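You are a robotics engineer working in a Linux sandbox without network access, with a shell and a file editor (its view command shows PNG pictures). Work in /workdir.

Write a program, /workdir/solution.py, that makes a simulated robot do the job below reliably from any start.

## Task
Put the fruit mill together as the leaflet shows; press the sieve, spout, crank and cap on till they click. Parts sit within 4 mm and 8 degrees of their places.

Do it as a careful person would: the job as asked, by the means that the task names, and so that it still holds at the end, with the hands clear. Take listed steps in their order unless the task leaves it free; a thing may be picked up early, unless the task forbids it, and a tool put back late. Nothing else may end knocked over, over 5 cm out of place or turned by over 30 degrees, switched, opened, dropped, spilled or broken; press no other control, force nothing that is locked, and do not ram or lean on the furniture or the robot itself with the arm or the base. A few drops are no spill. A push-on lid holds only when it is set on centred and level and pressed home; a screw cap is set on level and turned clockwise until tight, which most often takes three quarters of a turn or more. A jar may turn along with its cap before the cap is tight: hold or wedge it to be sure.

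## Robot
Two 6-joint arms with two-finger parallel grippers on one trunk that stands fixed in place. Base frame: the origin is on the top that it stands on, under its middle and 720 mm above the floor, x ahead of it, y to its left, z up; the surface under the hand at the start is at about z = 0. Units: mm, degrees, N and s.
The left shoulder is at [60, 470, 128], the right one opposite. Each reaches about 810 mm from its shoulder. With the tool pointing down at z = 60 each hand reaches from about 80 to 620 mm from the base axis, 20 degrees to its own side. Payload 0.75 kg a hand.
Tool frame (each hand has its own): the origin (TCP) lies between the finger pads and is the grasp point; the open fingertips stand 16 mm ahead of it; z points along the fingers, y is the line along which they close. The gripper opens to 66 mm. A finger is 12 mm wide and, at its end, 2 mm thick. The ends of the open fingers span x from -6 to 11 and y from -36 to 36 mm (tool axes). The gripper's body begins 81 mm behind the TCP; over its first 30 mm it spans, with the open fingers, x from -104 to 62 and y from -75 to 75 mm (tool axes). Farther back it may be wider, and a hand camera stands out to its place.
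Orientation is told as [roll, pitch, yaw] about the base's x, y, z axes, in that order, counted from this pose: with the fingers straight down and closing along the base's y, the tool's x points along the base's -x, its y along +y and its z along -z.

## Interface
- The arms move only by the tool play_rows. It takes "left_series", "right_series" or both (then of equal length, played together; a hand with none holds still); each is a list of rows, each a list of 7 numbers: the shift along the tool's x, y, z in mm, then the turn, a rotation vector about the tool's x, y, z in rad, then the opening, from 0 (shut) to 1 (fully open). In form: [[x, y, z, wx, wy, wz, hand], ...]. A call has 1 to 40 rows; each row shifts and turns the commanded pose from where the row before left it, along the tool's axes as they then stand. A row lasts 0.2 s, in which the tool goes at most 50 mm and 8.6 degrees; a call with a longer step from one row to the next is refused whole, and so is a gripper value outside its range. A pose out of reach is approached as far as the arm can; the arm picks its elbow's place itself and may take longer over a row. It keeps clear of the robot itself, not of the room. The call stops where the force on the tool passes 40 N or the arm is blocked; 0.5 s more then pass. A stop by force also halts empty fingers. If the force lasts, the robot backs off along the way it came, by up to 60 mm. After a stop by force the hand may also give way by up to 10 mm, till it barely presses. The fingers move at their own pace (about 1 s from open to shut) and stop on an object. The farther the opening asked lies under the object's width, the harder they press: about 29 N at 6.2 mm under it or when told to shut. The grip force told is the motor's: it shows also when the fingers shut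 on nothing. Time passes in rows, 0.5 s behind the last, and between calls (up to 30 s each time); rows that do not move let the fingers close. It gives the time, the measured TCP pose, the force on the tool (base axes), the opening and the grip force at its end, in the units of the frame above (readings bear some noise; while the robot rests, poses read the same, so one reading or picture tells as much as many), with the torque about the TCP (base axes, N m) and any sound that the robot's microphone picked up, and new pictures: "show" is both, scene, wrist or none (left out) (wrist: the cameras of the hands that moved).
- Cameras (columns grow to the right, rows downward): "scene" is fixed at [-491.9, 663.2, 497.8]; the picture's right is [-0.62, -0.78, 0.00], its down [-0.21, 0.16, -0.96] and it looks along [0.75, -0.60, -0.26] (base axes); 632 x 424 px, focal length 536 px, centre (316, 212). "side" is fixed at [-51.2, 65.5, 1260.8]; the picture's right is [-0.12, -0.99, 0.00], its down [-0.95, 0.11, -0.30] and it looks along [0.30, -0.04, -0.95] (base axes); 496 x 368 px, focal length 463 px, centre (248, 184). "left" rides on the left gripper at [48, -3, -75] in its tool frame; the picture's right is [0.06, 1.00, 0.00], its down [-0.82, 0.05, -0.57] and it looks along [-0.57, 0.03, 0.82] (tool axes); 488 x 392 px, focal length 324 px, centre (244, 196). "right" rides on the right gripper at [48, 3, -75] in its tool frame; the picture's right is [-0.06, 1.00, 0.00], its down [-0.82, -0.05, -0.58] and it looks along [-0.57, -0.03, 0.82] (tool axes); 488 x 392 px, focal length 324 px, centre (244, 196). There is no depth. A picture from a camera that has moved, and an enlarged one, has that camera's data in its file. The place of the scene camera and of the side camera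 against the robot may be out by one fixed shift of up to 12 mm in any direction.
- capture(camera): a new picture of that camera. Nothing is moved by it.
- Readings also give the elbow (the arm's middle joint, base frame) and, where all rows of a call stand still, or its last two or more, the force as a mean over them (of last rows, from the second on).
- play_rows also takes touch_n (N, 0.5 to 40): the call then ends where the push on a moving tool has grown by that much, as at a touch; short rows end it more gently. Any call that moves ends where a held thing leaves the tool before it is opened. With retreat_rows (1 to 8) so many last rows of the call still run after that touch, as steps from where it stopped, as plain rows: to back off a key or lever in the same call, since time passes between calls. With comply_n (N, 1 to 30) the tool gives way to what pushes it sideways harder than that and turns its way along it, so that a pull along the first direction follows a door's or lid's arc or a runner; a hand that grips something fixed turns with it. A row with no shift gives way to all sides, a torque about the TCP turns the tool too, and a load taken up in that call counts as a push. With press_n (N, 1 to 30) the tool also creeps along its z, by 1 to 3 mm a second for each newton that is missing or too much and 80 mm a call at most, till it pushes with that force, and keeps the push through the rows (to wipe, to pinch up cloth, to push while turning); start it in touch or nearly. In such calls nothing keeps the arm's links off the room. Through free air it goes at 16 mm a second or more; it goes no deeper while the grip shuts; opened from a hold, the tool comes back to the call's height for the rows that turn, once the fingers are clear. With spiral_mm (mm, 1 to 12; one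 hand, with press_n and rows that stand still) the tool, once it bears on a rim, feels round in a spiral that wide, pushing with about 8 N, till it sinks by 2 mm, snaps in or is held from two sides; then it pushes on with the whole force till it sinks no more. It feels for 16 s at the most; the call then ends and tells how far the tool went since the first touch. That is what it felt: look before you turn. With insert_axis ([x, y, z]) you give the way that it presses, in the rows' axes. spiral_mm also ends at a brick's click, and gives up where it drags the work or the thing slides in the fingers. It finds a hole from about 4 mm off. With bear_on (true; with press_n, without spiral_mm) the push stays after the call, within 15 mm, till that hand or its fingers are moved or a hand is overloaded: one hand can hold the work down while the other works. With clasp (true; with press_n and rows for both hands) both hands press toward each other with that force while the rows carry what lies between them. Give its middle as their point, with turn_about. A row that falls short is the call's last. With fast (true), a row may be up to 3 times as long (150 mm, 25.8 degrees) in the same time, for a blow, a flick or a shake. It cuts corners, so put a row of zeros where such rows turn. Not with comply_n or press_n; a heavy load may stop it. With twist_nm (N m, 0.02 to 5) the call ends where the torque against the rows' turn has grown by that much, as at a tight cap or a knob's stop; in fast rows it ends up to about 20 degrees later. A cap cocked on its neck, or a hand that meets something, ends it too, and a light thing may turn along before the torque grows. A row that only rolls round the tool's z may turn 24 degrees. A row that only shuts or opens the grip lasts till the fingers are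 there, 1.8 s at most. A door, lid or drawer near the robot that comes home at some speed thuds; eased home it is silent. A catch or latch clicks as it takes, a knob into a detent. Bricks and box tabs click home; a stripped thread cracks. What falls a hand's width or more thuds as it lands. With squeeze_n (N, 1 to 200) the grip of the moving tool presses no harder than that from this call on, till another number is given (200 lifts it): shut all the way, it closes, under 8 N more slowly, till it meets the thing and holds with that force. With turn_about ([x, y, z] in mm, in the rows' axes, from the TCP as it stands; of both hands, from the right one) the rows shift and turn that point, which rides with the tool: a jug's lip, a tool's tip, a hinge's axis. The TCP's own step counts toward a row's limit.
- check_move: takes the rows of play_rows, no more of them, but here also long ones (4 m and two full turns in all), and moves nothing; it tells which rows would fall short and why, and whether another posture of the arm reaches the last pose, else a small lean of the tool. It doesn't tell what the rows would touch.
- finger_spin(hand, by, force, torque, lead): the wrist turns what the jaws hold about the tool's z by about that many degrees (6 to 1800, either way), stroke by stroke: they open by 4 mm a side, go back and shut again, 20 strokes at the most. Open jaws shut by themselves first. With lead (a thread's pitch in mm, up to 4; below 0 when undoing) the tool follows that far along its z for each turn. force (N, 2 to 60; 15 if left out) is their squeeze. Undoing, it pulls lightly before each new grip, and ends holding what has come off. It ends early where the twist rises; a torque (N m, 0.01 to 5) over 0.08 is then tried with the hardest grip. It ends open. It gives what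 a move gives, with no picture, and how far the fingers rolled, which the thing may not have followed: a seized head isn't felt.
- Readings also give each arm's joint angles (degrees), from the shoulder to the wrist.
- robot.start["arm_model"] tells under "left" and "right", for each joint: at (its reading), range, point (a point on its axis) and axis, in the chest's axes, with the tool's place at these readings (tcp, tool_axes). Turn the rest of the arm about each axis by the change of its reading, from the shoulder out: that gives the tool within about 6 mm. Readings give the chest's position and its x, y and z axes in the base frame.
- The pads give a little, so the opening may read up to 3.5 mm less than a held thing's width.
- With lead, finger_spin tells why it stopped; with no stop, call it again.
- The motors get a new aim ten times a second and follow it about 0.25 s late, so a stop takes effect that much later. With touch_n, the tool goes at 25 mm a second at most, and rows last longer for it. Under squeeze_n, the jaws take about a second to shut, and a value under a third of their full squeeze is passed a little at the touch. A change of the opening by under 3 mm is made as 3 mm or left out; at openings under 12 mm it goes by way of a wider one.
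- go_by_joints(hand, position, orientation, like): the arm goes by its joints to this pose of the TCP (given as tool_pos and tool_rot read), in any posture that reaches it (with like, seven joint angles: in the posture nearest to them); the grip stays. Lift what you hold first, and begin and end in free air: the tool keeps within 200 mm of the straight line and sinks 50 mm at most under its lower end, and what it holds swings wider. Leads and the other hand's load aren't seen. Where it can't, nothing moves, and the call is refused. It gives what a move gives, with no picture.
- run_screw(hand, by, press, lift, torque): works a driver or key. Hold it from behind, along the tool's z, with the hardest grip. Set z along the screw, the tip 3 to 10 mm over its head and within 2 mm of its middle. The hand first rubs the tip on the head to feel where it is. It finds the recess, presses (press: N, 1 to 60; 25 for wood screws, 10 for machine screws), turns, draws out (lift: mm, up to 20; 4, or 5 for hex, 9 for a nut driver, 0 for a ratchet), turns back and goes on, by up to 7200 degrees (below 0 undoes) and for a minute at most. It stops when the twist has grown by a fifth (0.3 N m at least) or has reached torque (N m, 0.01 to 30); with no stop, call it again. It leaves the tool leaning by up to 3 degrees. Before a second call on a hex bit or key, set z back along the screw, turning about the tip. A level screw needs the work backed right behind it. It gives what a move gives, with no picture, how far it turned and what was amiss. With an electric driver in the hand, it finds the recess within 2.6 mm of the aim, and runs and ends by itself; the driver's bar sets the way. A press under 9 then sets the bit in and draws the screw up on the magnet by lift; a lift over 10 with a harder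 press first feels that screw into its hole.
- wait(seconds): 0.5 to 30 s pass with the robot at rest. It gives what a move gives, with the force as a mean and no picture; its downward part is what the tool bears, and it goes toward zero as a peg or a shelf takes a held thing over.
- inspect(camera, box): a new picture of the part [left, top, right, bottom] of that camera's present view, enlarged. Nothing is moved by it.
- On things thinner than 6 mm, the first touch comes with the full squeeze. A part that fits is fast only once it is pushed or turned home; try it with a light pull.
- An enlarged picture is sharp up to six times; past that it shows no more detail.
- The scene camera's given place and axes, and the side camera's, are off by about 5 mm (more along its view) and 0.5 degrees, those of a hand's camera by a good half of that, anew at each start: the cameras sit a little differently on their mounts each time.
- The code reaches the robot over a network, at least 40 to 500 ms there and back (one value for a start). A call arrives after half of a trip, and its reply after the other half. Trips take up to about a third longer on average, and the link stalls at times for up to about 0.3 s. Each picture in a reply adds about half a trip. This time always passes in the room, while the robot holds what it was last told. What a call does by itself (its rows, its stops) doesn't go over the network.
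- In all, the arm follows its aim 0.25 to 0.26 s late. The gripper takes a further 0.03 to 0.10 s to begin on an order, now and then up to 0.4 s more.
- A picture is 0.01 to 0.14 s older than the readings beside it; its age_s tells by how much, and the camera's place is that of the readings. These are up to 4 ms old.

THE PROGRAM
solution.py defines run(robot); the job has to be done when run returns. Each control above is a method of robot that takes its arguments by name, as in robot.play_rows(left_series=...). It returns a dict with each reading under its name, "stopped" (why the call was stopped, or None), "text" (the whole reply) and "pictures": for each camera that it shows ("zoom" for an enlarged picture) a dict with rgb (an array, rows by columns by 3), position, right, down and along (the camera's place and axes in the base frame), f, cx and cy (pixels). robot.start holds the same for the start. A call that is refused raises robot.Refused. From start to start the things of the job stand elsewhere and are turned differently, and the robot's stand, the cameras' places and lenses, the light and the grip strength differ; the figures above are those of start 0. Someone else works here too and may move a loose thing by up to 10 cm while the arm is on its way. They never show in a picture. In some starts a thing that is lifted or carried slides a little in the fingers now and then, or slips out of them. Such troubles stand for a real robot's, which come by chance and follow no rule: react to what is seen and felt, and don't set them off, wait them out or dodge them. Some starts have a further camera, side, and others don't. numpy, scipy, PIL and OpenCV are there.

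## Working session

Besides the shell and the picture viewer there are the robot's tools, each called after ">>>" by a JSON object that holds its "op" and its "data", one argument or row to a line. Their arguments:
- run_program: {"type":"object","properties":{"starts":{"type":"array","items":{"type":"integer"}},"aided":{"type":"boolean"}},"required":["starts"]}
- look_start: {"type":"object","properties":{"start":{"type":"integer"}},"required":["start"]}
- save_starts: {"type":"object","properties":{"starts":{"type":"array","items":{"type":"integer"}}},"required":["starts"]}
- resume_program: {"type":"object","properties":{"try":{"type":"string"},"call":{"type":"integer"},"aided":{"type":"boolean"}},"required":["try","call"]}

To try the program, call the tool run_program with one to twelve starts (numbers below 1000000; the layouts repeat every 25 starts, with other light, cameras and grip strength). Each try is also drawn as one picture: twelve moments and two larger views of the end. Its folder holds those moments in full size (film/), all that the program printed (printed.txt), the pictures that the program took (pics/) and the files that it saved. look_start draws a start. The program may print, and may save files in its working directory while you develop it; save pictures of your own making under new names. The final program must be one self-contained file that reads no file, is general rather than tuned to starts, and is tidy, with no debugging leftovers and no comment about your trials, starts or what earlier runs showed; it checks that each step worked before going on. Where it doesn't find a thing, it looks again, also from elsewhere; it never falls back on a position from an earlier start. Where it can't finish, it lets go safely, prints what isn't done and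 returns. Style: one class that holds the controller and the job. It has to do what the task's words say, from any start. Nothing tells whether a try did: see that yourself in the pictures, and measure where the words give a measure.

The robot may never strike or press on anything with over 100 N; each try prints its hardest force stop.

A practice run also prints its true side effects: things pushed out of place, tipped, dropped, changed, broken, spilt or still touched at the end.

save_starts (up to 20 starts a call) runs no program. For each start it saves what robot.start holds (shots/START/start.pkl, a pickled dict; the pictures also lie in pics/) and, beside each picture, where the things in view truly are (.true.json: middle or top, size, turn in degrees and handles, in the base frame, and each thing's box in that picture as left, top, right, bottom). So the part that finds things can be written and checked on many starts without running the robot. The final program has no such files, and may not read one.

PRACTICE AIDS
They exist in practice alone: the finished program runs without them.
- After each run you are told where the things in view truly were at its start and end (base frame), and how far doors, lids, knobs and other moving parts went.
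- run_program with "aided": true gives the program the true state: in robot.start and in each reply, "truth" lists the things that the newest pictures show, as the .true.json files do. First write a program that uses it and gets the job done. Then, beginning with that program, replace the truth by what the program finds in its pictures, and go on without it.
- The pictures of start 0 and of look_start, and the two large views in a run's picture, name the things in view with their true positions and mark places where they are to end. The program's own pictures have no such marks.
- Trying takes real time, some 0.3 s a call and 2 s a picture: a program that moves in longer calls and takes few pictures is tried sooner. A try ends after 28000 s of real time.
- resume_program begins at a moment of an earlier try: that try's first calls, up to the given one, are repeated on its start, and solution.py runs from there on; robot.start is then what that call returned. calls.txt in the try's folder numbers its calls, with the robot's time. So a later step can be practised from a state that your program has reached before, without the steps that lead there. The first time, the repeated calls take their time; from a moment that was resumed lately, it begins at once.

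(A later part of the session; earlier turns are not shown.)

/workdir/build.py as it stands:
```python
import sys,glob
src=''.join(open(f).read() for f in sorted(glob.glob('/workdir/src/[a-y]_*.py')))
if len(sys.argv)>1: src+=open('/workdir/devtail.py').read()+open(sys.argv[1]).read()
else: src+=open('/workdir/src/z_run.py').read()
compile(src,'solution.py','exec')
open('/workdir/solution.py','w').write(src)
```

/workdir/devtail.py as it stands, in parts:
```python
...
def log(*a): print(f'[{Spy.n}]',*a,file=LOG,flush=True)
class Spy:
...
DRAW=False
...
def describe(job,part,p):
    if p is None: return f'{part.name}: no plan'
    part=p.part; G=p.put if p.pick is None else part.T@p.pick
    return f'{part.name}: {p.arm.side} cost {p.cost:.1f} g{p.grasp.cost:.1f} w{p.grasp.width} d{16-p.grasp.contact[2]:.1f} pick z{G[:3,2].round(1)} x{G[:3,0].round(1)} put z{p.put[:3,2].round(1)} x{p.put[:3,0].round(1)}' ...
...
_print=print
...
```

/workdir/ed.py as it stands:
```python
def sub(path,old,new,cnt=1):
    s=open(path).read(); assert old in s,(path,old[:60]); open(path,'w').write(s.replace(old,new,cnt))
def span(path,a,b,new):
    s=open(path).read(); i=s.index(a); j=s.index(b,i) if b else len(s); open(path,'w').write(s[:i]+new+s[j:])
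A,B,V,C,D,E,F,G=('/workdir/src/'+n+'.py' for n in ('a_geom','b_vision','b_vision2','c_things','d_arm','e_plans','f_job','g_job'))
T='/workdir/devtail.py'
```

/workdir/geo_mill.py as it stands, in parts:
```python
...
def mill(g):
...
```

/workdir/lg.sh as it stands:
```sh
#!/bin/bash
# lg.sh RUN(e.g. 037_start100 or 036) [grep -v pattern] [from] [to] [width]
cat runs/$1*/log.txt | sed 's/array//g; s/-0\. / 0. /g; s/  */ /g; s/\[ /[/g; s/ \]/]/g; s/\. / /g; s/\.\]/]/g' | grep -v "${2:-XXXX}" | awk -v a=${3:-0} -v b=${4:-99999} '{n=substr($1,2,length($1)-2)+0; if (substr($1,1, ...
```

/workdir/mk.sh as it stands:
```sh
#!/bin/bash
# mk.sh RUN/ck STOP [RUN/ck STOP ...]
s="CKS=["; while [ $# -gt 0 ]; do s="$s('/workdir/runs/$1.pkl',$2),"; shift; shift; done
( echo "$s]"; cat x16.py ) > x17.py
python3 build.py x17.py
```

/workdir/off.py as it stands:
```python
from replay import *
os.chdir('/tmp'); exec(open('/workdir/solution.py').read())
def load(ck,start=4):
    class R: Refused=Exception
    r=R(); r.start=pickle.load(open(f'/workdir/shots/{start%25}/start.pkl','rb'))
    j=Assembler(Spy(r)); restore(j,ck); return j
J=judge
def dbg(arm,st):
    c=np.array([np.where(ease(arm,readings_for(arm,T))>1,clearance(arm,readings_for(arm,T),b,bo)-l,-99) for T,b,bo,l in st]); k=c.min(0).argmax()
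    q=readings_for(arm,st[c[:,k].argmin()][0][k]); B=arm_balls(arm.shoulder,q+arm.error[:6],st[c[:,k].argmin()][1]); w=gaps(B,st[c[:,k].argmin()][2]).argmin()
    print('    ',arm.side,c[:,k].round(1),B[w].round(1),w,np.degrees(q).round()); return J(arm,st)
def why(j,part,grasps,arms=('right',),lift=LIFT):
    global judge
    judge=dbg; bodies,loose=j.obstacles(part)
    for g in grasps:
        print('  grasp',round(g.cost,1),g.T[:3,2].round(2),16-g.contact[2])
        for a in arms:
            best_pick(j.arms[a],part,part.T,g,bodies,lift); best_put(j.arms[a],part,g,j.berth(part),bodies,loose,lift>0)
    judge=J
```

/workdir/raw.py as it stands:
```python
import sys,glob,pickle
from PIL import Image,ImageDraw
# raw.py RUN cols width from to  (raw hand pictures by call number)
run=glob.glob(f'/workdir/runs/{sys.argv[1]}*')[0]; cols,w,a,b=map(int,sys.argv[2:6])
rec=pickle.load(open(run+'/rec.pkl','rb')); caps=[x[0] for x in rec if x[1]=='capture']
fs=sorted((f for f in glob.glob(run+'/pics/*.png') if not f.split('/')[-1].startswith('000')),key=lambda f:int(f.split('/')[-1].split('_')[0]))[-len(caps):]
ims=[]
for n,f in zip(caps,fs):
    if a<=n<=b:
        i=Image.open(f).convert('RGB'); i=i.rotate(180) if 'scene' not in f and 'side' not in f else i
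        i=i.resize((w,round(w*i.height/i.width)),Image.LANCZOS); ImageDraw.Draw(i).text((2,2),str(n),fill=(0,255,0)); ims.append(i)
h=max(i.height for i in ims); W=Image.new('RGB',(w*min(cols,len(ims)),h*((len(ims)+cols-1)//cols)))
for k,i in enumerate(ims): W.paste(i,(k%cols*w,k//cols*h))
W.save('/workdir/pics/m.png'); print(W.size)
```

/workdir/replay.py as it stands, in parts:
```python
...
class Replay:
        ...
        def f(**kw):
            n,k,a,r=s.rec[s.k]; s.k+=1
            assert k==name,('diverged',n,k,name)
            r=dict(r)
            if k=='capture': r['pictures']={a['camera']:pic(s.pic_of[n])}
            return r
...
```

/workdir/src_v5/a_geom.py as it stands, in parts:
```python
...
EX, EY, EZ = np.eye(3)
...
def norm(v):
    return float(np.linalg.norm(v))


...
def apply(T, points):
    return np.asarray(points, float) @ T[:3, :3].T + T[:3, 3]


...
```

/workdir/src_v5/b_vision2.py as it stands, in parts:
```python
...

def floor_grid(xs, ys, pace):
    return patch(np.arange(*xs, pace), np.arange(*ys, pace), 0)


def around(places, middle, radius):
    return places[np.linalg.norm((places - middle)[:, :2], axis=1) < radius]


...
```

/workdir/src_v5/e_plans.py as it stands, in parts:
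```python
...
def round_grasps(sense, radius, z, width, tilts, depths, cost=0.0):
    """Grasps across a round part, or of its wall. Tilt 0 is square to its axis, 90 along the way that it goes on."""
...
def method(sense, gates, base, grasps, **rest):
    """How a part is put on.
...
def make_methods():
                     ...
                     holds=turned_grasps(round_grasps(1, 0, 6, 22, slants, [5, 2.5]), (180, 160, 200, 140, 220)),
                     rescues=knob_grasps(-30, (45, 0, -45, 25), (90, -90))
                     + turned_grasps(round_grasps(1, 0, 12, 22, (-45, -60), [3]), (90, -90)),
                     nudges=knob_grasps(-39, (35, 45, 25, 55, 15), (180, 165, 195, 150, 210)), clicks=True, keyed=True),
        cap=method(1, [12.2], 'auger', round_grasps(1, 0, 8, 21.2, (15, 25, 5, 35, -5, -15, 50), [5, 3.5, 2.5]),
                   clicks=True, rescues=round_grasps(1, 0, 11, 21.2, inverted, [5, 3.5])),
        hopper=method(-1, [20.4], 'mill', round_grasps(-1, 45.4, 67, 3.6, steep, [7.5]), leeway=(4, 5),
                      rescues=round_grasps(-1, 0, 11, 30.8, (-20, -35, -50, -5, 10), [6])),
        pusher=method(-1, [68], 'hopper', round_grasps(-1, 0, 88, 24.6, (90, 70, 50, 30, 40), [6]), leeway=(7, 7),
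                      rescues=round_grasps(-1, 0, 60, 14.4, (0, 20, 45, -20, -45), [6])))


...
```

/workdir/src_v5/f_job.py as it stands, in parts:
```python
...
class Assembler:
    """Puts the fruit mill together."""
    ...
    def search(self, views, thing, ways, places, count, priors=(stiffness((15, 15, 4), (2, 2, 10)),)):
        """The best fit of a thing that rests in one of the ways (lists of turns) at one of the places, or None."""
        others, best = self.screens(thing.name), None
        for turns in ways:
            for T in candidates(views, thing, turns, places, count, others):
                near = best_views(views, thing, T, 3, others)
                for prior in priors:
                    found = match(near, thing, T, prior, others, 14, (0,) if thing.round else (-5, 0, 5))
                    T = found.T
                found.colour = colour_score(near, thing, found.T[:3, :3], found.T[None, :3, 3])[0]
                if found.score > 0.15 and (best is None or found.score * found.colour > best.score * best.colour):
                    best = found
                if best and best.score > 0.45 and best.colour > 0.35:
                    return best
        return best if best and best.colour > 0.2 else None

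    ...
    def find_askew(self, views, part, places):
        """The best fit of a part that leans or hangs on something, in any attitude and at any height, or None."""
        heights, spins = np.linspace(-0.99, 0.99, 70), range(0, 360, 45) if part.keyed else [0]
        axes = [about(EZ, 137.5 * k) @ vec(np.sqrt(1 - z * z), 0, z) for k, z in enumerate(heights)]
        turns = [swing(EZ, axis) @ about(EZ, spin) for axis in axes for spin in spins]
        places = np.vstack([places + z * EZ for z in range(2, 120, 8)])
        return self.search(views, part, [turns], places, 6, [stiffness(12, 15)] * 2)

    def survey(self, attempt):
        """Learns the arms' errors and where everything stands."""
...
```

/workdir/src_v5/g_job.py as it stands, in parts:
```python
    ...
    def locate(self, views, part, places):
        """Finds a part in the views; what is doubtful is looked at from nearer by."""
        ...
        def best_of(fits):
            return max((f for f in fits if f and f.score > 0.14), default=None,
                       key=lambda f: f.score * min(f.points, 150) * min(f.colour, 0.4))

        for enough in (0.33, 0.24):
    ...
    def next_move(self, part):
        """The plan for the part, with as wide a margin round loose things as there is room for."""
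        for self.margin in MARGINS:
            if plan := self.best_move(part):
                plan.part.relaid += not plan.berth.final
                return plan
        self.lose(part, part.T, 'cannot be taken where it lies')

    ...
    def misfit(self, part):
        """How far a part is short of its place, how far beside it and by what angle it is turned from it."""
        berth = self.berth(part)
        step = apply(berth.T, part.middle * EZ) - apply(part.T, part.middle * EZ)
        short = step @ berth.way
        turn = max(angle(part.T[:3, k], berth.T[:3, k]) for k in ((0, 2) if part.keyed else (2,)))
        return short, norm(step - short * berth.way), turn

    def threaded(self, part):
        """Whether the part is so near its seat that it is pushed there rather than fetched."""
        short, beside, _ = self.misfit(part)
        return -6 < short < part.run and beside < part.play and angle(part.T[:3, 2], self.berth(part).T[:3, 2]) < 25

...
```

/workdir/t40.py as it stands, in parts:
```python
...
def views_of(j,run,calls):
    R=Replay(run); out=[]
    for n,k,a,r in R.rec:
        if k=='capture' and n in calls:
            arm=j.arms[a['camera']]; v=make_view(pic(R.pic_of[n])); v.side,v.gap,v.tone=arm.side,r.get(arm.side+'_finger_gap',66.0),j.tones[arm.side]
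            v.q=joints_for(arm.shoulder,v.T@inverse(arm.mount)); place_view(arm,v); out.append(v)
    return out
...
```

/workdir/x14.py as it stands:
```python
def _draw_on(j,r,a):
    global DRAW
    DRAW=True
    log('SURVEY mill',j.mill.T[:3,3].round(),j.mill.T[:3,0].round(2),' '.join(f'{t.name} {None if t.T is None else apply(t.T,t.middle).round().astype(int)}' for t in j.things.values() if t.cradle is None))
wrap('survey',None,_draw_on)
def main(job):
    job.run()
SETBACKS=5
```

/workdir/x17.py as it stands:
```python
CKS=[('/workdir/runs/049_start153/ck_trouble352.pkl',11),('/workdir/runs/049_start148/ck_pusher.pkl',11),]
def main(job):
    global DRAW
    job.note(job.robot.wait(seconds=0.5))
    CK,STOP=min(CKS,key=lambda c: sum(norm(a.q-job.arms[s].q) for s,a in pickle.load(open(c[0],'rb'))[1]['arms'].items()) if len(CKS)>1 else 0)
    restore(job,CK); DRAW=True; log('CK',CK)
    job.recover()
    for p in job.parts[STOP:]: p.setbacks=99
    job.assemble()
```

View /workdir/pics/m.png

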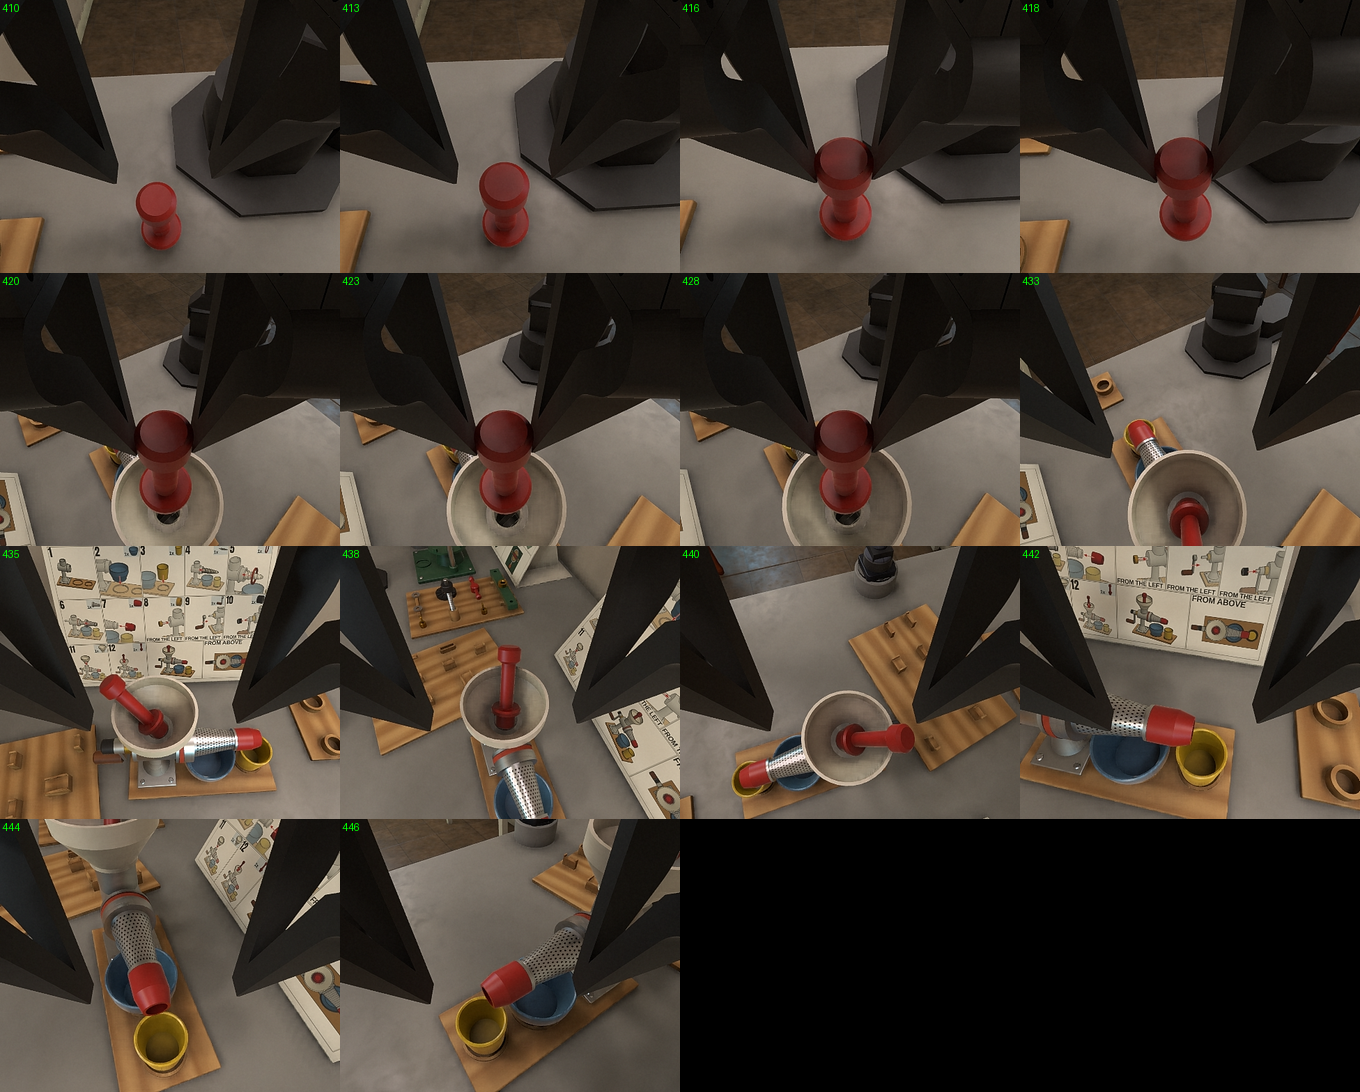

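```bash
cd /workdir; for d in runs/04[6-9]_* runs/053_* runs/055_*; do [ -f $d/log.txt ] && awk '/PUT pusher final/{f=1} f&&/seated/{print FILENAME,$0; f=0}' $d/log.txt; done | sed 's/runs.//; s/.log.txt//; s/  */ /g' | cut -c1-150; echo; for d in runs/053_* runs/055_*; do awk '/PUT hopper final/{f=1} f&&/seated/{print FILENAME,$0; f=0}' $d/log.txt; done | sed 's/runs.//; s/.log.txt//; s/  */ /g' | cut -c1-150
```

```text
046_start110 [604] seated at [0.7 0.7 2.8] rot [0.3 0.3 0.2] aim [ 2.3 -3.2 8.5] F [-5. 5. 5.] gap 24.1
046_start116 [442] seated at [1.7 0.2 3.7] rot [0.9 0.6 0.2] aim [ 5.1 -1.5 -1.8] F [-7. 8. 7.] gap 24.3
046_start119 [412] seated at [0.1 1.1 3. ] rot [ 0.2 0.4 -0.1] aim [ 3.4 -0. 5.8] F [-7. 8. 6.] gap 23.9
046_start122 [438] seated at [ 0.2 -1. 3. ] rot [0.5 0.4 0.2] aim [ 0.9 -2.4 2.3] F [-5. 5. 11.] gap 24.5
046_start124 [433] seated at [ 1.1 -0.8 1.3] rot [0.1 0.3 0.4] aim [ 3.9 -3.3 11.9] F [-9. 6. 4.] gap 24.4
046_start140 [442] seated at [ 0.6 -0.1 3.6] rot [ 0.3 0.7 -0.2] aim [ 1.4 -0.6 1. ] F [-3. 6. 10.] gap 24.1
047_start120 [413] seated at [0.5 0.6 2.6] rot [0.6 0.3 0.1] aim [ 0.8 -4.9 10.1] F [-8. 7. 6.] gap 24.2
047_start127 [463] seated at [-1.5 1.4 2.3] rot [0.4 0.1 0.2] aim [ 1.9 -1.4 10.4] F [-6. 7. 7.] gap 24.4
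048_start129 [397] seated at [-0.1 -0. 3.6] rot [0.4 0.3 0.6] aim [ 1.4 -2.9 11.2] F [-8. 8. 8.] gap 24.1
048_start136 [418] seated at [-1.2 0.3 3.1] rot [0.2 0.6 0.4] aim [ 2.7 -0. 12.6] F [-7. 4. 4.] gap 24.5
048_start138 [387] seated at [-1.4 0.3 3.2] rot [0.3 0.2 0.5] aim [0.7 0.1 8.7] F [-8. 6. 8.] gap 24.8
048_start139 [453] seated at [ 1. -0. 2.5] rot [0.7 0.6 0.3] aim [ 1.5 -5.5 11.1] F [-8. 7. 5.] gap 24.4
048_start142 [412] seated at [ 1.2 -0.9 2.3] rot [0.3 0.4 0.5] aim [ 3.9 -2.1 6.1] F [-8. 7. 8.] gap 23.9
048_start146 [438] seated at [-0.9 -0.3 3.3] rot [-0.1 0.4 0.4] aim [ 3.2 -0.1 11.3] F [-7. 4. 7.] gap 24.0
049_start148 [493] seated at [0.3 0.8 2.4] rot [0.4 0.2 0.3] aim [ 1.6 -0.9 0.9] F [-3. 4. 12.] gap 24.6
049_start150 [412] seated at [-0.5 -0.3 2.2] rot [0.1 0.3 0.6] aim [ 1.7 -3.8 10.7] F [-7. 7. 8.] gap 24.6
049_start151 [508] seated at [-1.8 1. 2.2] rot [0.2 0.3 0. ] aim [-0.1 -1.1 11.6] F [-2. 6. 9.] gap 24.5
049_start161 [513] seated at [-0.3 0.7 2.3] rot [0.1 0.2 0.5] aim [ 4.8 1. 13. ] F [-7. 6. 6.] gap 23.9
049_start167 [402] seated at [-0.4 0.4 2.5] rot [0.2 0.2 0.3] aim [ 3.3 -2.9 12.5] F [-8. 5. 7.] gap 24.5
053_start155 [421] seated at [-1.7 1. 3.1] rot [ 0.3 0.2 -0. ] aim [-0.7 0.1 -2.2] F [-1. 5. 14.] gap 24.2
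053_start158 [397] seated at [-0.1 0.2 3.1] rot [0.5 0.5 0.2] aim [ 6.1 0.2 12.8] F [-9. 6. 7.] gap 24.1
053_start159 [395] seated at [-0.2 0.6 3.1] rot [0.3 0.3 0.4] aim [ 0.9 -2.9 10.3] F [-8. 8. 8.] gap 24.5
053_start162 [375] seated at [-1. -0.5 3.6] rot [-0. 0.3 -0.2] aim [-1.1 -3. -0.3] F [-0. 3. 10.] gap 24.1
053_start168 [417] seated at [-1.3 0.7 2.5] rot [ 0.6 0.4 -0. ] aim [-0.4 3.8 0.5] F [1. 1. 5.] gap 23.8
053_start178 [432] seated at [-0.5 0.6 3. ] rot [0.4 0.3 0.2] aim [ 2.3 -1.1 7.8] F [-7. 6. 6.] gap 24.1
055_start202 [429] seated at [ 0.2 -0.4 23.2] rot [2.7 2.7 0.3] aim [ 3. -0.9 -18.2] F [-6. 4. 22.] gap 24.5
055_start203 [373] seated at [-0.4 -0.6 2.6] rot [0.3 0.5 0.6] aim [ 2.1 -2. 10.8] F [-8. 7. 6.] gap 23.9
055_start204 [432] seated at [ 0.3 -1.2 3.2] rot [0.3 0.4 0.5] aim [ 1.4 -2. 3.3] F [-8. 9. 8.] gap 24.5
055_start206 [423] seated at [ 0.5 -0.2 1.6] rot [-0. 0.5 0.1] aim [ 0.9 -6.7 9.1] F [-8. 5. 6.] gap 24.2
055_start208 [394] seated at [-0.8 -1.1 2.7] rot [0.4 0.5 0.5] aim [ 2.4 -0.8 12.4] F [-7. 5. 7.] gap 24.5
055_start209 [434] seated at [-0.4 -1. 2.8] rot [0.1 0.4 0.5] aim [ 2.7 -2.5 12.2] F [-8. 9. 6.] gap 24.0

053_start155 [394] seated at [ 0.3 -0.2 -0.5] rot [0.3 0.6 0.6] aim [ 0.7 -0.7 8.7] F [-5. 8. 4.] gap 1.2
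053_start158 [370] seated at [ 0.3 -0.6 -0.3] rot [-0.2 -0.1 0.1] aim [0.7 1.6 1.2] F [-0. 2. 4.] gap 3.1
053_start159 [371] seated at [-1.1 -0.1 -0.5] rot [-0.1 -0.6 0.4] aim [-1.5 -0.3 -0.9] F [-0. -2. 4.] gap 2.2
053_start162 [351] seated at [ 0.2 -0.7 0.6] rot [-0. -0.4 0.6] aim [-1.5 -0.9 1. ] F [-1. 0. 4.] gap 2.6
053_start168 [392] seated at [ 0.4 0.9 -1.1] rot [0.4 0.1 0.2] aim [-0.9 2. 8.6] F [-3. 8. 4.] gap 1.0
053_start178 [403] seated at [ 0.8 1.4 -0.9] rot [ 0.4 -0.3 0.6] aim [ 0.7 -1.3 10.3] F [-3. 5. 5.] gap 2.2
055_start202 [403] seated at [-0.2 -0.6 -0.7] rot [-0. 0.1 -0.3] aim [ 1.9 -2.9 -4.1] F [-4. 4. 4.] gap 2.4
055_start203 [345] seated at [ 0.2 0.1 -0.9] rot [0. 0.2 0.1] aim [ 1.6 -2.1 16. ] F [-9. 10. 4.] gap 1.1
055_start204 [402] seated at [-0.2 -0.4 -0.3] rot [0.3 0.6 0.5] aim [ 3.4 -2.1 6.2] F [-8. 10. 4.] gap 2.2
055_start206 [397] seated at [-0.5 -0.5 -2. ] rot [-0. 0.1 0.4] aim [-0. -6.5 8.8] F [-7. 5. 3.] gap 1.6
055_start208 [368] seated at [-0.9 -0.2 0.3] rot [-0.1 -0.2 0.2] aim [-1.4 -1.3 1.4] F [-0. 1. 3.] gap 2.8
055_start209 [404] seated at [ 0.4 -0.3 0.5] rot [ 0. -0.4 0.1] aim [-1.2 -0.6 0.4] F [-1. 2. 5.] gap 2.0
```

```bash
cd /workdir; python3 - <<'E'
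from ed import *
sub(E,"""        pusher=method(-1, [68], 'hopper', round_grasps(-1, 0, 88, 24.6, (90, 70, 50, 30, 40), [6]), leeway=(7, 7),
                      rescues=""","""        pusher=method(-1, [21.5], 'hopper', round_grasps(-1, 0, 88, 24.6, (90, 70, 50, 30, 40), [6]), run=93,
                      leeway=(7, 7), rescues=""")
sub(F,"""        places = np.vstack([places + z * EZ for z in range(2, 120, 8)])
""","""        over_mill = around(places, self.mill.T[:3, 3], 90)
        places = np.vstack([(places if z < 120 else over_mill) + z * EZ for z in range(2, 190, 8)])
""")
E
python3 build.py x14.py; awk 'length>120{print FILENAME":"FNR": "length}' src/*.py; cat t40.py x16.py; ls runs/055_start202/*.pkl
```

```text
exec(open('/workdir/off.py').read())
def views_of(j,run,calls):
    R=Replay(run); out=[]
    for n,k,a,r in R.rec:
        if k=='capture' and n in calls:
            arm=j.arms[a['camera']]; v=make_view(pic(R.pic_of[n])); v.side,v.gap,v.tone=arm.side,r.get(arm.side+'_finger_gap',66.0),j.tones[arm.side]
            v.q=joints_for(arm.shoulder,v.T@inverse(arm.mount)); place_view(arm,v); out.append(v)
    return out
if __name__=='__main__':
    j=load('/workdir/runs/046_start110/ck_trouble181.pkl',10); p=j.things['seal']
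    for calls in ((186,188,190),(192,194,195,196,197)):
        vs=views_of(j,'046_start110',calls); t=time.time()
        f=j.find_askew(vs,p,around(floor_grid((-40,760),(-720,300),6),vec(397,119,0),170))
        _print(len(vs),f and (f.score,f.points,f.colour,apply(f.T,p.middle),f.T[:3,2]),time.time()-t)
def main(job):
    global DRAW
    job.note(job.robot.wait(seconds=0.5))
    CK,STOP=min(CKS,key=lambda c: sum(norm(a.q-job.arms[s].q) for s,a in pickle.load(open(c[0],'rb'))[1]['arms'].items()) if len(CKS)>1 else 0)
    restore(job,CK); DRAW=True; log('CK',CK)
    job.recover()
    for p in job.parts[STOP:]: p.setbacks=99
    job.assemble()
runs/055_start202/ck_auger.pkl
runs/055_start202/ck_bowl.pkl
runs/055_start202/ck_cap.pkl
runs/055_start202/ck_collar.pkl
runs/055_start202/ck_crank.pkl
runs/055_start202/ck_cup.pkl
runs/055_start202/ck_hopper.pkl
runs/055_start202/ck_seal.pkl
runs/055_start202/ck_sieve.pkl
runs/055_start202/ck_spout.pkl
runs/055_start202/ck_survey.pkl
runs/055_start202/ck_trouble433.pkl
runs/055_start202/ck_trouble486.pkl
runs/055_start202/ck_trouble531.pkl
runs/055_start202/ck_trouble583.pkl
runs/055_start202/ck_trouble635.pkl
runs/055_start202/ck_trouble76.pkl
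runs/055_start202/rec.pkl
runs/055_start202/start.pkl
```

```bash
cd /workdir; cat > t46.py <<'E'
exec(open('/workdir/t40.py').read().split("if __name__")[0])
j=load('/workdir/runs/055_start202/ck_trouble433.pkl',2); p=j.things['pusher']
vs=views_of(j,'055_start202',(435,438,440)); t=time.time()
j.look_at=lambda *a: (_print('look again',a),vs)[1]
r=j.locate(vs,p,around(floor_grid((-40,760),(-720,300),6),p.last,170))
_print(r,p.T is not None and (apply(p.T,p.middle),p.T[:3,2],j.misfit(p),j.threaded(p)),time.time()-t)
pl=j.next_move(p); _print(describe(j,p,pl))
E
python3 t46.py
```

```text
True (array([ 366.07, -159.05,  191.69]), array([0.26, 0.55, 0.79]), (np.float64(5.687832257741546), 25.19603749227008, 37.61184964134157), False) 4.38960862159729
pusher: right cost 7.4 g5.0 w24.6 d6.0 pick z[ 0.  0. -1.] x[0.4 0.9 0. ] put z[-0.4  0.5 -0.8] x[-0.5  0.6  0.6]
```

```bash
cd /workdir; ./mk.sh 055_start202/ck_trouble433 11; tail -12 solution.py
```

```text
def shows(self,view,part,found):
    r=_shows(self,view,part,found); log('  tint',part.name,round(float(tinted(view,part,found.T,self.screens(part.name))),2)); return r
Assembler.shows=shows
CKS=[('/workdir/runs/055_start202/ck_trouble433.pkl',11),]
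def main(job):
    global DRAW
    job.note(job.robot.wait(seconds=0.5))
    CK,STOP=min(CKS,key=lambda c: sum(norm(a.q-job.arms[s].q) for s,a in pickle.load(open(c[0],'rb'))[1]['arms'].items()) if len(CKS)>1 else 0)
    restore(job,CK); DRAW=True; log('CK',CK)
    job.recover()
    for p in job.parts[STOP:]: p.setbacks=99
    job.assemble()
```

>>> {"op": "resume_program", "data": {
  "try": "055_start202",
  "call": 433
}}

```text
start 202: the program ran to its end; ended at 1239 s after 73 calls; force stops 0; side effects: none; picture: runs/056_start202/film.png
truly, at the start (base frame, mm): pulp bowl middle [240.0, -186.0, 24.0], turned 175.0 degrees; peel cup middle [260.0, -396.0, 26.0], turned -135.0 degrees; auger middle [145.0, -4.0, 40.0], turned -85.0 degrees; mill seal middle [298.0, 101.0, 40.0], turned -2.0 degrees; brass collar middle [294.0, 44.0, 40.0], turned -113.0 degrees; hopper middle [524.0, -531.0, 37.0], turned 33.0 degrees; pusher middle [181.0, -358.0, 49.0], turned -162.0 degrees; cone sieve middle [214.0, 61.0, 40.0], turned 99.0 degrees; peel spout middle [233.0, -39.0, 40.0], turned 99.0 degrees; crank middle [359.0, -19.0, 41.0], turned 11.0 degrees; crank cap middle [371.0, 69.0, 40.0], turned 104.0 degrees; leaflet middle [634.0, 502.0, 133.0], turned -90.0 degrees; press handle middle [415.0, 312.0, 17.0], turned -90.0 degrees; drain disc middle [330.0, 322.0, 13.0], turned -90.0 degrees; hopper holder middle [425.0, -505.0, 11.0], turned -90.0 degrees; washer middle [245.0, 332.0, 19.0], turned -90.0 degrees
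truly, at the end (base frame, mm): pulp bowl middle [353.0, -266.0, 32.0], turned 92.0 degrees; peel cup middle [354.0, -342.0, 34.0], turned -12.0 degrees; auger middle [355.0, -206.0, 104.0], turned 180.0 degrees; mill seal middle [355.0, -217.0, 104.0], turned 0.0 degrees; brass collar middle [355.0, -144.0, 104.0], turned 180.0 degrees; hopper middle [354.0, -185.0, 168.0], turned -12.0 degrees; pusher middle [354.0, -184.0, 186.0], turned -124.0 degrees; cone sieve middle [355.0, -264.0, 105.0], turned 0.0 degrees; peel spout middle [355.0, -314.0, 105.0], turned 1.0 degrees; crank middle [356.0, -106.0, 72.0], turned -178.0 degrees; crank cap middle [355.0, -113.0, 104.0], turned 0.0 degrees; drying rack middle [269.0, 18.0, 17.0], turned -79.0 degrees; spindle middle [335.0, 207.0, 65.0], turned -90.0 degrees; wing nut middle [415.0, 204.0, 19.0], turned -90.0 degrees; wing nut middle [250.0, 204.0, 19.0], turned -90.0 degrees; leaflet middle [629.0, -205.0, 133.0], turned -90.0 degrees
[444] the pusher is not where it was seen
calls 505 real 98
```

```bash
cd /workdir; ./lg.sh 056_start202 "tint\|match" 0 9999 190 | head -60; python3 raw.py 056_start202 4 340 440 475
```

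```text
[433] CK /workdir/runs/055_start202/ck_trouble433.pkl
[433] checkpoint trouble433
[433] FIND AGAIN pusher [353.76 -185.31 209.62]
[439] FOUND pusher [360 -303 147] [0.03 0.41 0.91]
[439] pusher: right cost 2.5 g0.0 w24.6 d6.0 pick z[0 -0.4 -0.9] x[0.1 0.9 -0.4] put z[0 0 -1] x[0.9 0.3 0]
[440] grip 42.6 -> 43.0 0.0
[440] RESTATE [0.1 -1.8 2.4 0.5 -1.4 0.1] False
[441] restated [0 -0.7 0.5 0 -0.1 0]
[444] TROUBLE the pusher is not where it was seen 
[444] checkpoint trouble444
[445] FIND AGAIN pusher [360.46 -303.4 147.36]
[446] grip 66.0 -> 66.1 0.0
[452] FOUND pusher [366 -156 190] [0.27 0.62 0.74]
[452] pusher: right cost 11.1 g5.0 w24.6 d6.0 pick z[0 0 -1] x[0.4 0.9 0] put z[-0.4 0.5 -0.8] x[-0.5 0.6 0.6]
[453] grip 42.6 -> 43.0 0.2
[458] approach 1.1/-2.8 0.6/0.4
[461] approach 0.9/0.2 0.8/0.0
[462] grip 0 -> 24.5 31.6
[465] PUT pusher final
[467] to go 93.1
[470] approach 1.7/0.1 1.3/-0.8 0.4/0.3
[471] to go 30.0
[472] approach 0.4/0.3
[474] to go 17.0
[474] engaged 21.5 at [0 0 17] rot [0.2 0.3 0.2] aim [0 -0.3 1.4] F [-1 1 2] gap 24.5
[475] seated at [-2.4 -1.2 3.7] rot [-0.3 0.7 0.2] aim [0.8 -0.6 -2.3] F [-1 8 14] gap 24.5
[476] grip 31.6 -> 31.5 0.0
[478] grip 66.0 -> 65.5 0.1
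[479] SITS pusher True [2.8 1.1 0.3] False
[479] checkpoint pusher
[489] grip 66.0 -> 66.1 0.0
[493] grip 57.1 -> 57.0 0.1
[497] approach 7.2/6.7 0.5/1.0
[499] approach 0.4/-0.5
[500] grip 22.2 -> 22.0 0.1
[501] grip 45.6 -> 45.8 0.1
[503] grip 66.0 -> 66.1 0.0
[505] SITS bowl True [-0.7 1.2 2] False
[505] SITS cup True [2.2 1.5 0.9] False
[505] SITS auger True [0 0 0] False
[505] SITS seal True [0.2 0.1 0.9] False
[505] SITS sieve True [0.7 0.5 0.6] True
[505] SITS spout True [0.5 0.9 0.7] True
[505] SITS collar True [0 0 0] False
[505] SITS crank True [-0.3 0.9 2.4] True
[505] SITS cap True [0 0 0] True
[505] SITS hopper True [-0.7 0.9 0.6] False
[505] SITS pusher True [0.3 1.8 0.1] False
(1360, 819)
```

View /workdir/pics/m.png

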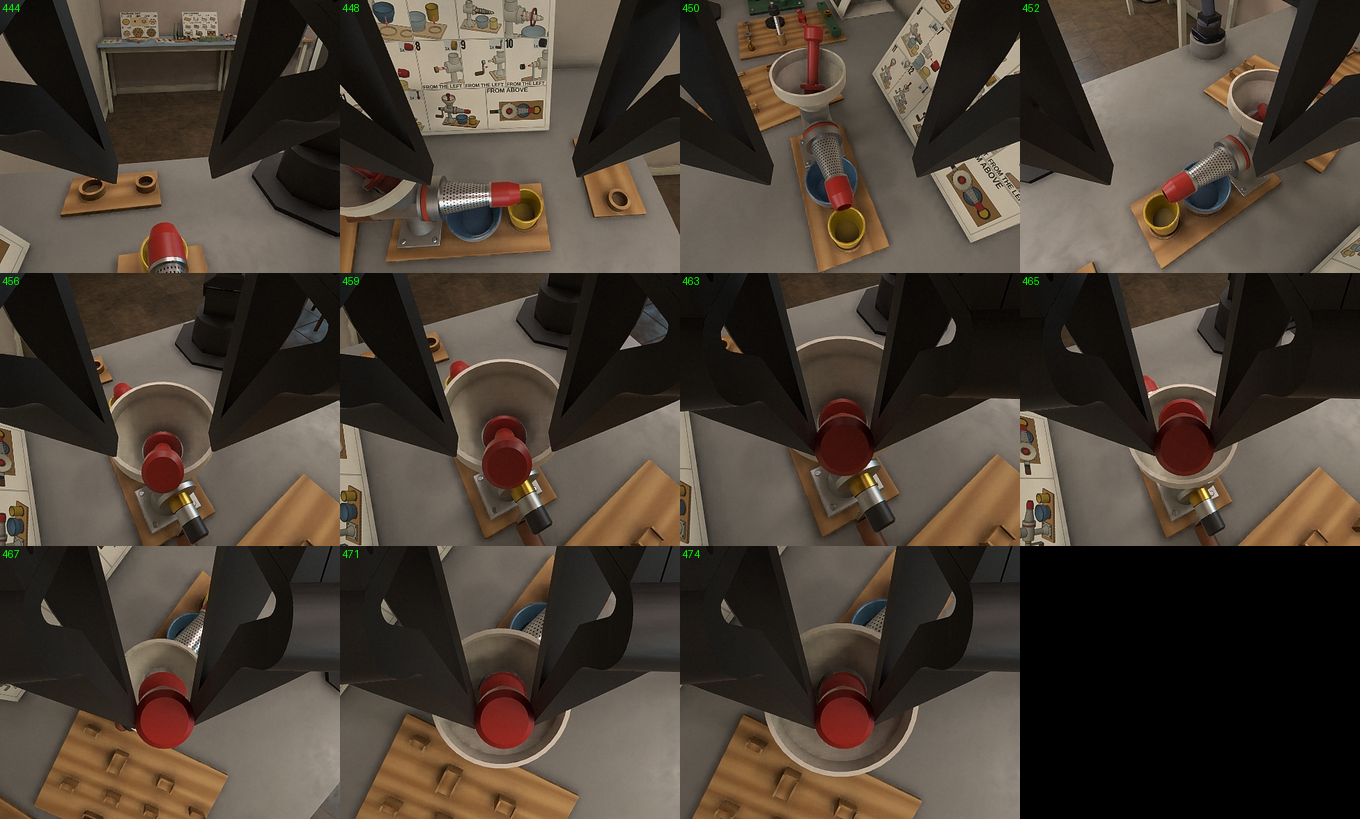

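```bash
cd /workdir; ./lg.sh 056_start202 "tint" 433 452 100 | awk '{ if ($2!="match" || $4>0.2) print}' | head -40; grep -h -B6 "FOUND" runs/04[6-9]*/log.txt runs/05[0-5]*/log.txt | grep -v tint | grep -B1 FOUND | grep -v "^--" | sed 's/  */ /g' | cut -c1-60 | paste - - | head -40
```

```text
[433] CK /workdir/runs/055_start202/ck_trouble433.pkl
[433] checkpoint trouble433
[433] FIND AGAIN pusher [353.76 -185.31 209.62]
[435] match mill 0.44 490 [0.1 0.5 -0.2] [0 0.2 0]
[437] match mill 0.61 158 [-0.1 -0.6 1.7] [0 0 0]
[439] match mill 0.49 148 [1.7 0.5 0.8] [-0.1 0.2 -0.2]
[439] match pusher 0.25 35 [11.7 -9.5 0.3] [0.1 0 0]
[439] match pusher 0.34 826 [2.4 1.4 -2.2] [-9.1 7.5 -2.3]
[439] match pusher 0.34 826 [0 0 0] [0 0 0]
[439] match pusher 0.29 143 [2.2 1.3 5.9] [0.6 -2.2 0.9]
[439] match pusher 0.34 148 [1.9 1.3 3.1] [-0.2 -1.9 0.8]
[439] FOUND pusher [360 -303 147] [0.03 0.41 0.91]
[439] pusher: right cost 2.5 g0.0 w24.6 d6.0 pick z[0 -0.4 -0.9] x[0.1 0.9 -0.4] put z[0 0 -1] x[0.9
[440] grip 42.6 -> 43.0 0.0
[440] RESTATE [0.1 -1.8 2.4 0.5 -1.4 0.1] False
[441] restated [0 -0.7 0.5 0 -0.1 0]
[444] TROUBLE the pusher is not where it was seen 
[444] checkpoint trouble444
[445] FIND AGAIN pusher [360.46 -303.4 147.36]
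[446] grip 66.0 -> 66.1 0.0
[448] match mill 0.5 557 [0.1 0.6 0.1] [0 0.2 -0.1]
[450] match mill 0.5 557 [0 -0.2 0.4] [-0.1 -0.1 0]
[452] match mill 0.5 506 [0.5 -0.2 0.5] [-0.1 -0.1 0]
[452] match pusher 0.3 205 [-0.8 -7.1 8.5] [1.2 -1.2 0.4]
[452] match pusher 0.3 204 [-0.3 -2 1.5] [1 -0.4 -0.1]
[452] match pusher 0.37 269 [4.3 -0.1 2.6] [-13.3 9.2 -2]
[452] match pusher 0.37 270 [0 0.2 0] [-1.1 0.4 0.1]
[452] FOUND pusher [366 -156 190] [0.27 0.62 0.74]
[452] pusher: right cost 11.1 g5.0 w24.6 d6.0 pick z[0 0 -1] x[0.4 0.9 0] put z[-0.4 0.5 -0.8] x[-0.
[294] match seal 0.12 479 [ -0.5 -11. -2. ] [-0.8 0.2 -0. ]	[294] FOUND seal [404. 130. 39.] [ 0.01 -0.98 0.19]
[54] match bowl 0.57 852 [-1.9 0.1 0.2] [ 0.1 -0.8 -2.7]	[54] FOUND bowl [ 432. -324. 24.] [-0.01 -0. 1. ]
[83] match cup 0.69 624 [-2.6 0.2 0.5] [0.5 0.2 2.3]	[83] FOUND cup [ 221. -456. 26.] [ 0. -0.01 1. ]
[81] match cup 0.5 694 [-0.8 -1.1 -0.5] [0.2 0. 0.8]	[81] FOUND cup [ 469. -409. 25.] [ 0. -0. 1.]
```

```bash
cd /workdir; python3 - <<'E'
from ed import *
sub(V,"def floor_grid(",'''def evidence(found):
    """How much speaks for a fit: its edges, beyond what chance gives, and its colour."""
    return (found.score - 0.1) * np.sqrt(found.points * found.colour)


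def floor_grid(''')
sub(F,"(best is None or found.score * found.colour > best.score * best.colour)","(best is None or evidence(found) > evidence(best))")
sub(F,"if best and best.score > 0.45 and best.colour > 0.35:","if best and best.score > 0.45 and best.colour > 0.35 and best.points > 100:")
sub(G,"""            return max((f for f in fits if f and f.score > 0.14), default=None,
                       key=lambda f: f.score * min(f.points, 150) * min(f.colour, 0.4))
""","""            return max((f for f in fits if f and f.score > 0.14), default=None, key=evidence)
""")
E
python3 build.py x14.py; cat replay.py; cat > t47.py <<'E'
exec(open('/workdir/off.py').read())
import re as RE
for run in sys.argv[1:]:
    run=os.path.basename(run)
    old=[l for l in open(f'/workdir/runs/{run}/log.txt') if 'SURVEY' in l]
    if not old: continue
    R=Replay(run); j=Assembler(Spy(R)); j.survey(0); DRAW=False
    was={m[0]:np.array(m[1].split(),float) for m in RE.findall(r'(leaflet|rack|holder|bowl|cup|hopper|pusher) \[([^\]]*)\]',old[0])}
    out=[]
    for n in ('leaflet','rack','holder','bowl','cup','hopper','pusher'):
        t=j.things[n]
        if t.T is None or n not in was:
            if t.T is not None or n in was: out.append(f'{n} now {t.T is not None and apply(t.T,t.middle)} was {was.get(n)}')
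        elif norm(apply(t.T,t.middle)-was[n])>3: out.append(f'{n} now {apply(t.T,t.middle).round()} was {was[n]}')
    _print(run,out,flush=True)
E
nproc; ls -d runs/04[689]_* runs/053_* runs/055_* | xargs -P 4 -n 2 python3 t47.py 2>&1 | tail -40
```

```text
import pickle,sys,os,json,glob,numpy as np
from PIL import Image
sys.path.insert(0,'/workdir')
def pic(png):
    p=json.load(open(png[:-4]+'.json')); p['rgb']=np.array(Image.open(png).convert('RGB')); return p
class Replay:
    class Refused(Exception): pass
    def __init__(s,run):
        s.run=glob.glob(f'/workdir/runs/{run}_*' if '_' not in run else f'/workdir/runs/{run}')[0]
        s.rec=pickle.load(open(s.run+'/rec.pkl','rb')); s.k=0
        n=sum(r[1]=='capture' for r in s.rec); s.pics=sorted(glob.glob(s.run+'/pics/*.png'),key=lambda f:int(f.split('/')[-1].split('_')[0]))[-n:]
        s.pic_of=dict(zip([r[0] for r in s.rec if r[1]=='capture'],s.pics))
        n=int(s.run.split('start')[-1])
        f=s.run+'/start.pkl'
        s.start=pickle.load(open(f if os.path.exists(f) else f'/workdir/shots/{n}/start.pkl','rb'))
    def __getattr__(s,name):
        def f(**kw):
            n,k,a,r=s.rec[s.k]; s.k+=1
            assert k==name,('diverged',n,k,name)
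            r=dict(r)
            if k=='capture': r['pictures']={a['camera']:pic(s.pic_of[n])}
            return r
        return f
2
046_start119 []
046_start124 []
048_start129 []
046_start110 []
048_start136 []
046_start140 []
046_start122 []
046_start116 []
048_start138 []
049_start151 []
048_start142 []
049_start148 []
048_start139 []
049_start153 []
049_start150 []
048_start146 []
053_start155 []
049_start161 []
053_start159 []
053_start168 []
053_start158 []
049_start167 []
053_start162 []
053_start178 []
055_start202 []
055_start204 []
055_start208 []
055_start203 []
055_start206 []
055_start209 []
```

```bash
cd /workdir; cat > t46.py <<'E'
exec(open('/workdir/t40.py').read().split("if __name__")[0])
def test(ck,lay,name,run,calls,near=None):
    j=load(f'/workdir/runs/{ck}.pkl',lay); p=j.things[name]
    vs=views_of(j,run,calls); t=time.time()
    j.look_at=lambda *a: (_print('look again',a),vs)[1]
    r=j.locate(vs,p,around(floor_grid((-40,760),(-720,300),6),p.last if near is None else near,170))
    _print(name,r,p.T is not None and (apply(p.T,p.middle),p.T[:3,2]),round(time.time()-t))
test('055_start202/ck_trouble433',2,'pusher','055_start202',(435,438,440))
test('055_start202/ck_trouble433',2,'pusher','056_start202',(435,437,439))
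test('046_start110/ck_trouble181',10,'seal','046_start110',(186,188,190))
test('055_start202/ck_trouble76',2,'cup','055_start202',range(77,84))
E
python3 t46.py
```

```text
pusher True (array([ 366.07, -159.05,  191.69]), array([0.26, 0.55, 0.79])) 5
pusher True (array([ 366.04, -159.2 ,  191.64]), array([0.26, 0.55, 0.79])) 5
seal True (array([404.6 , 131.2 ,  38.61]), array([ 0.05, -0.98,  0.19])) 5
cup True (array([ 221.42, -455.74,   26.25]), array([ 0., -0.,  1.])) 0
```

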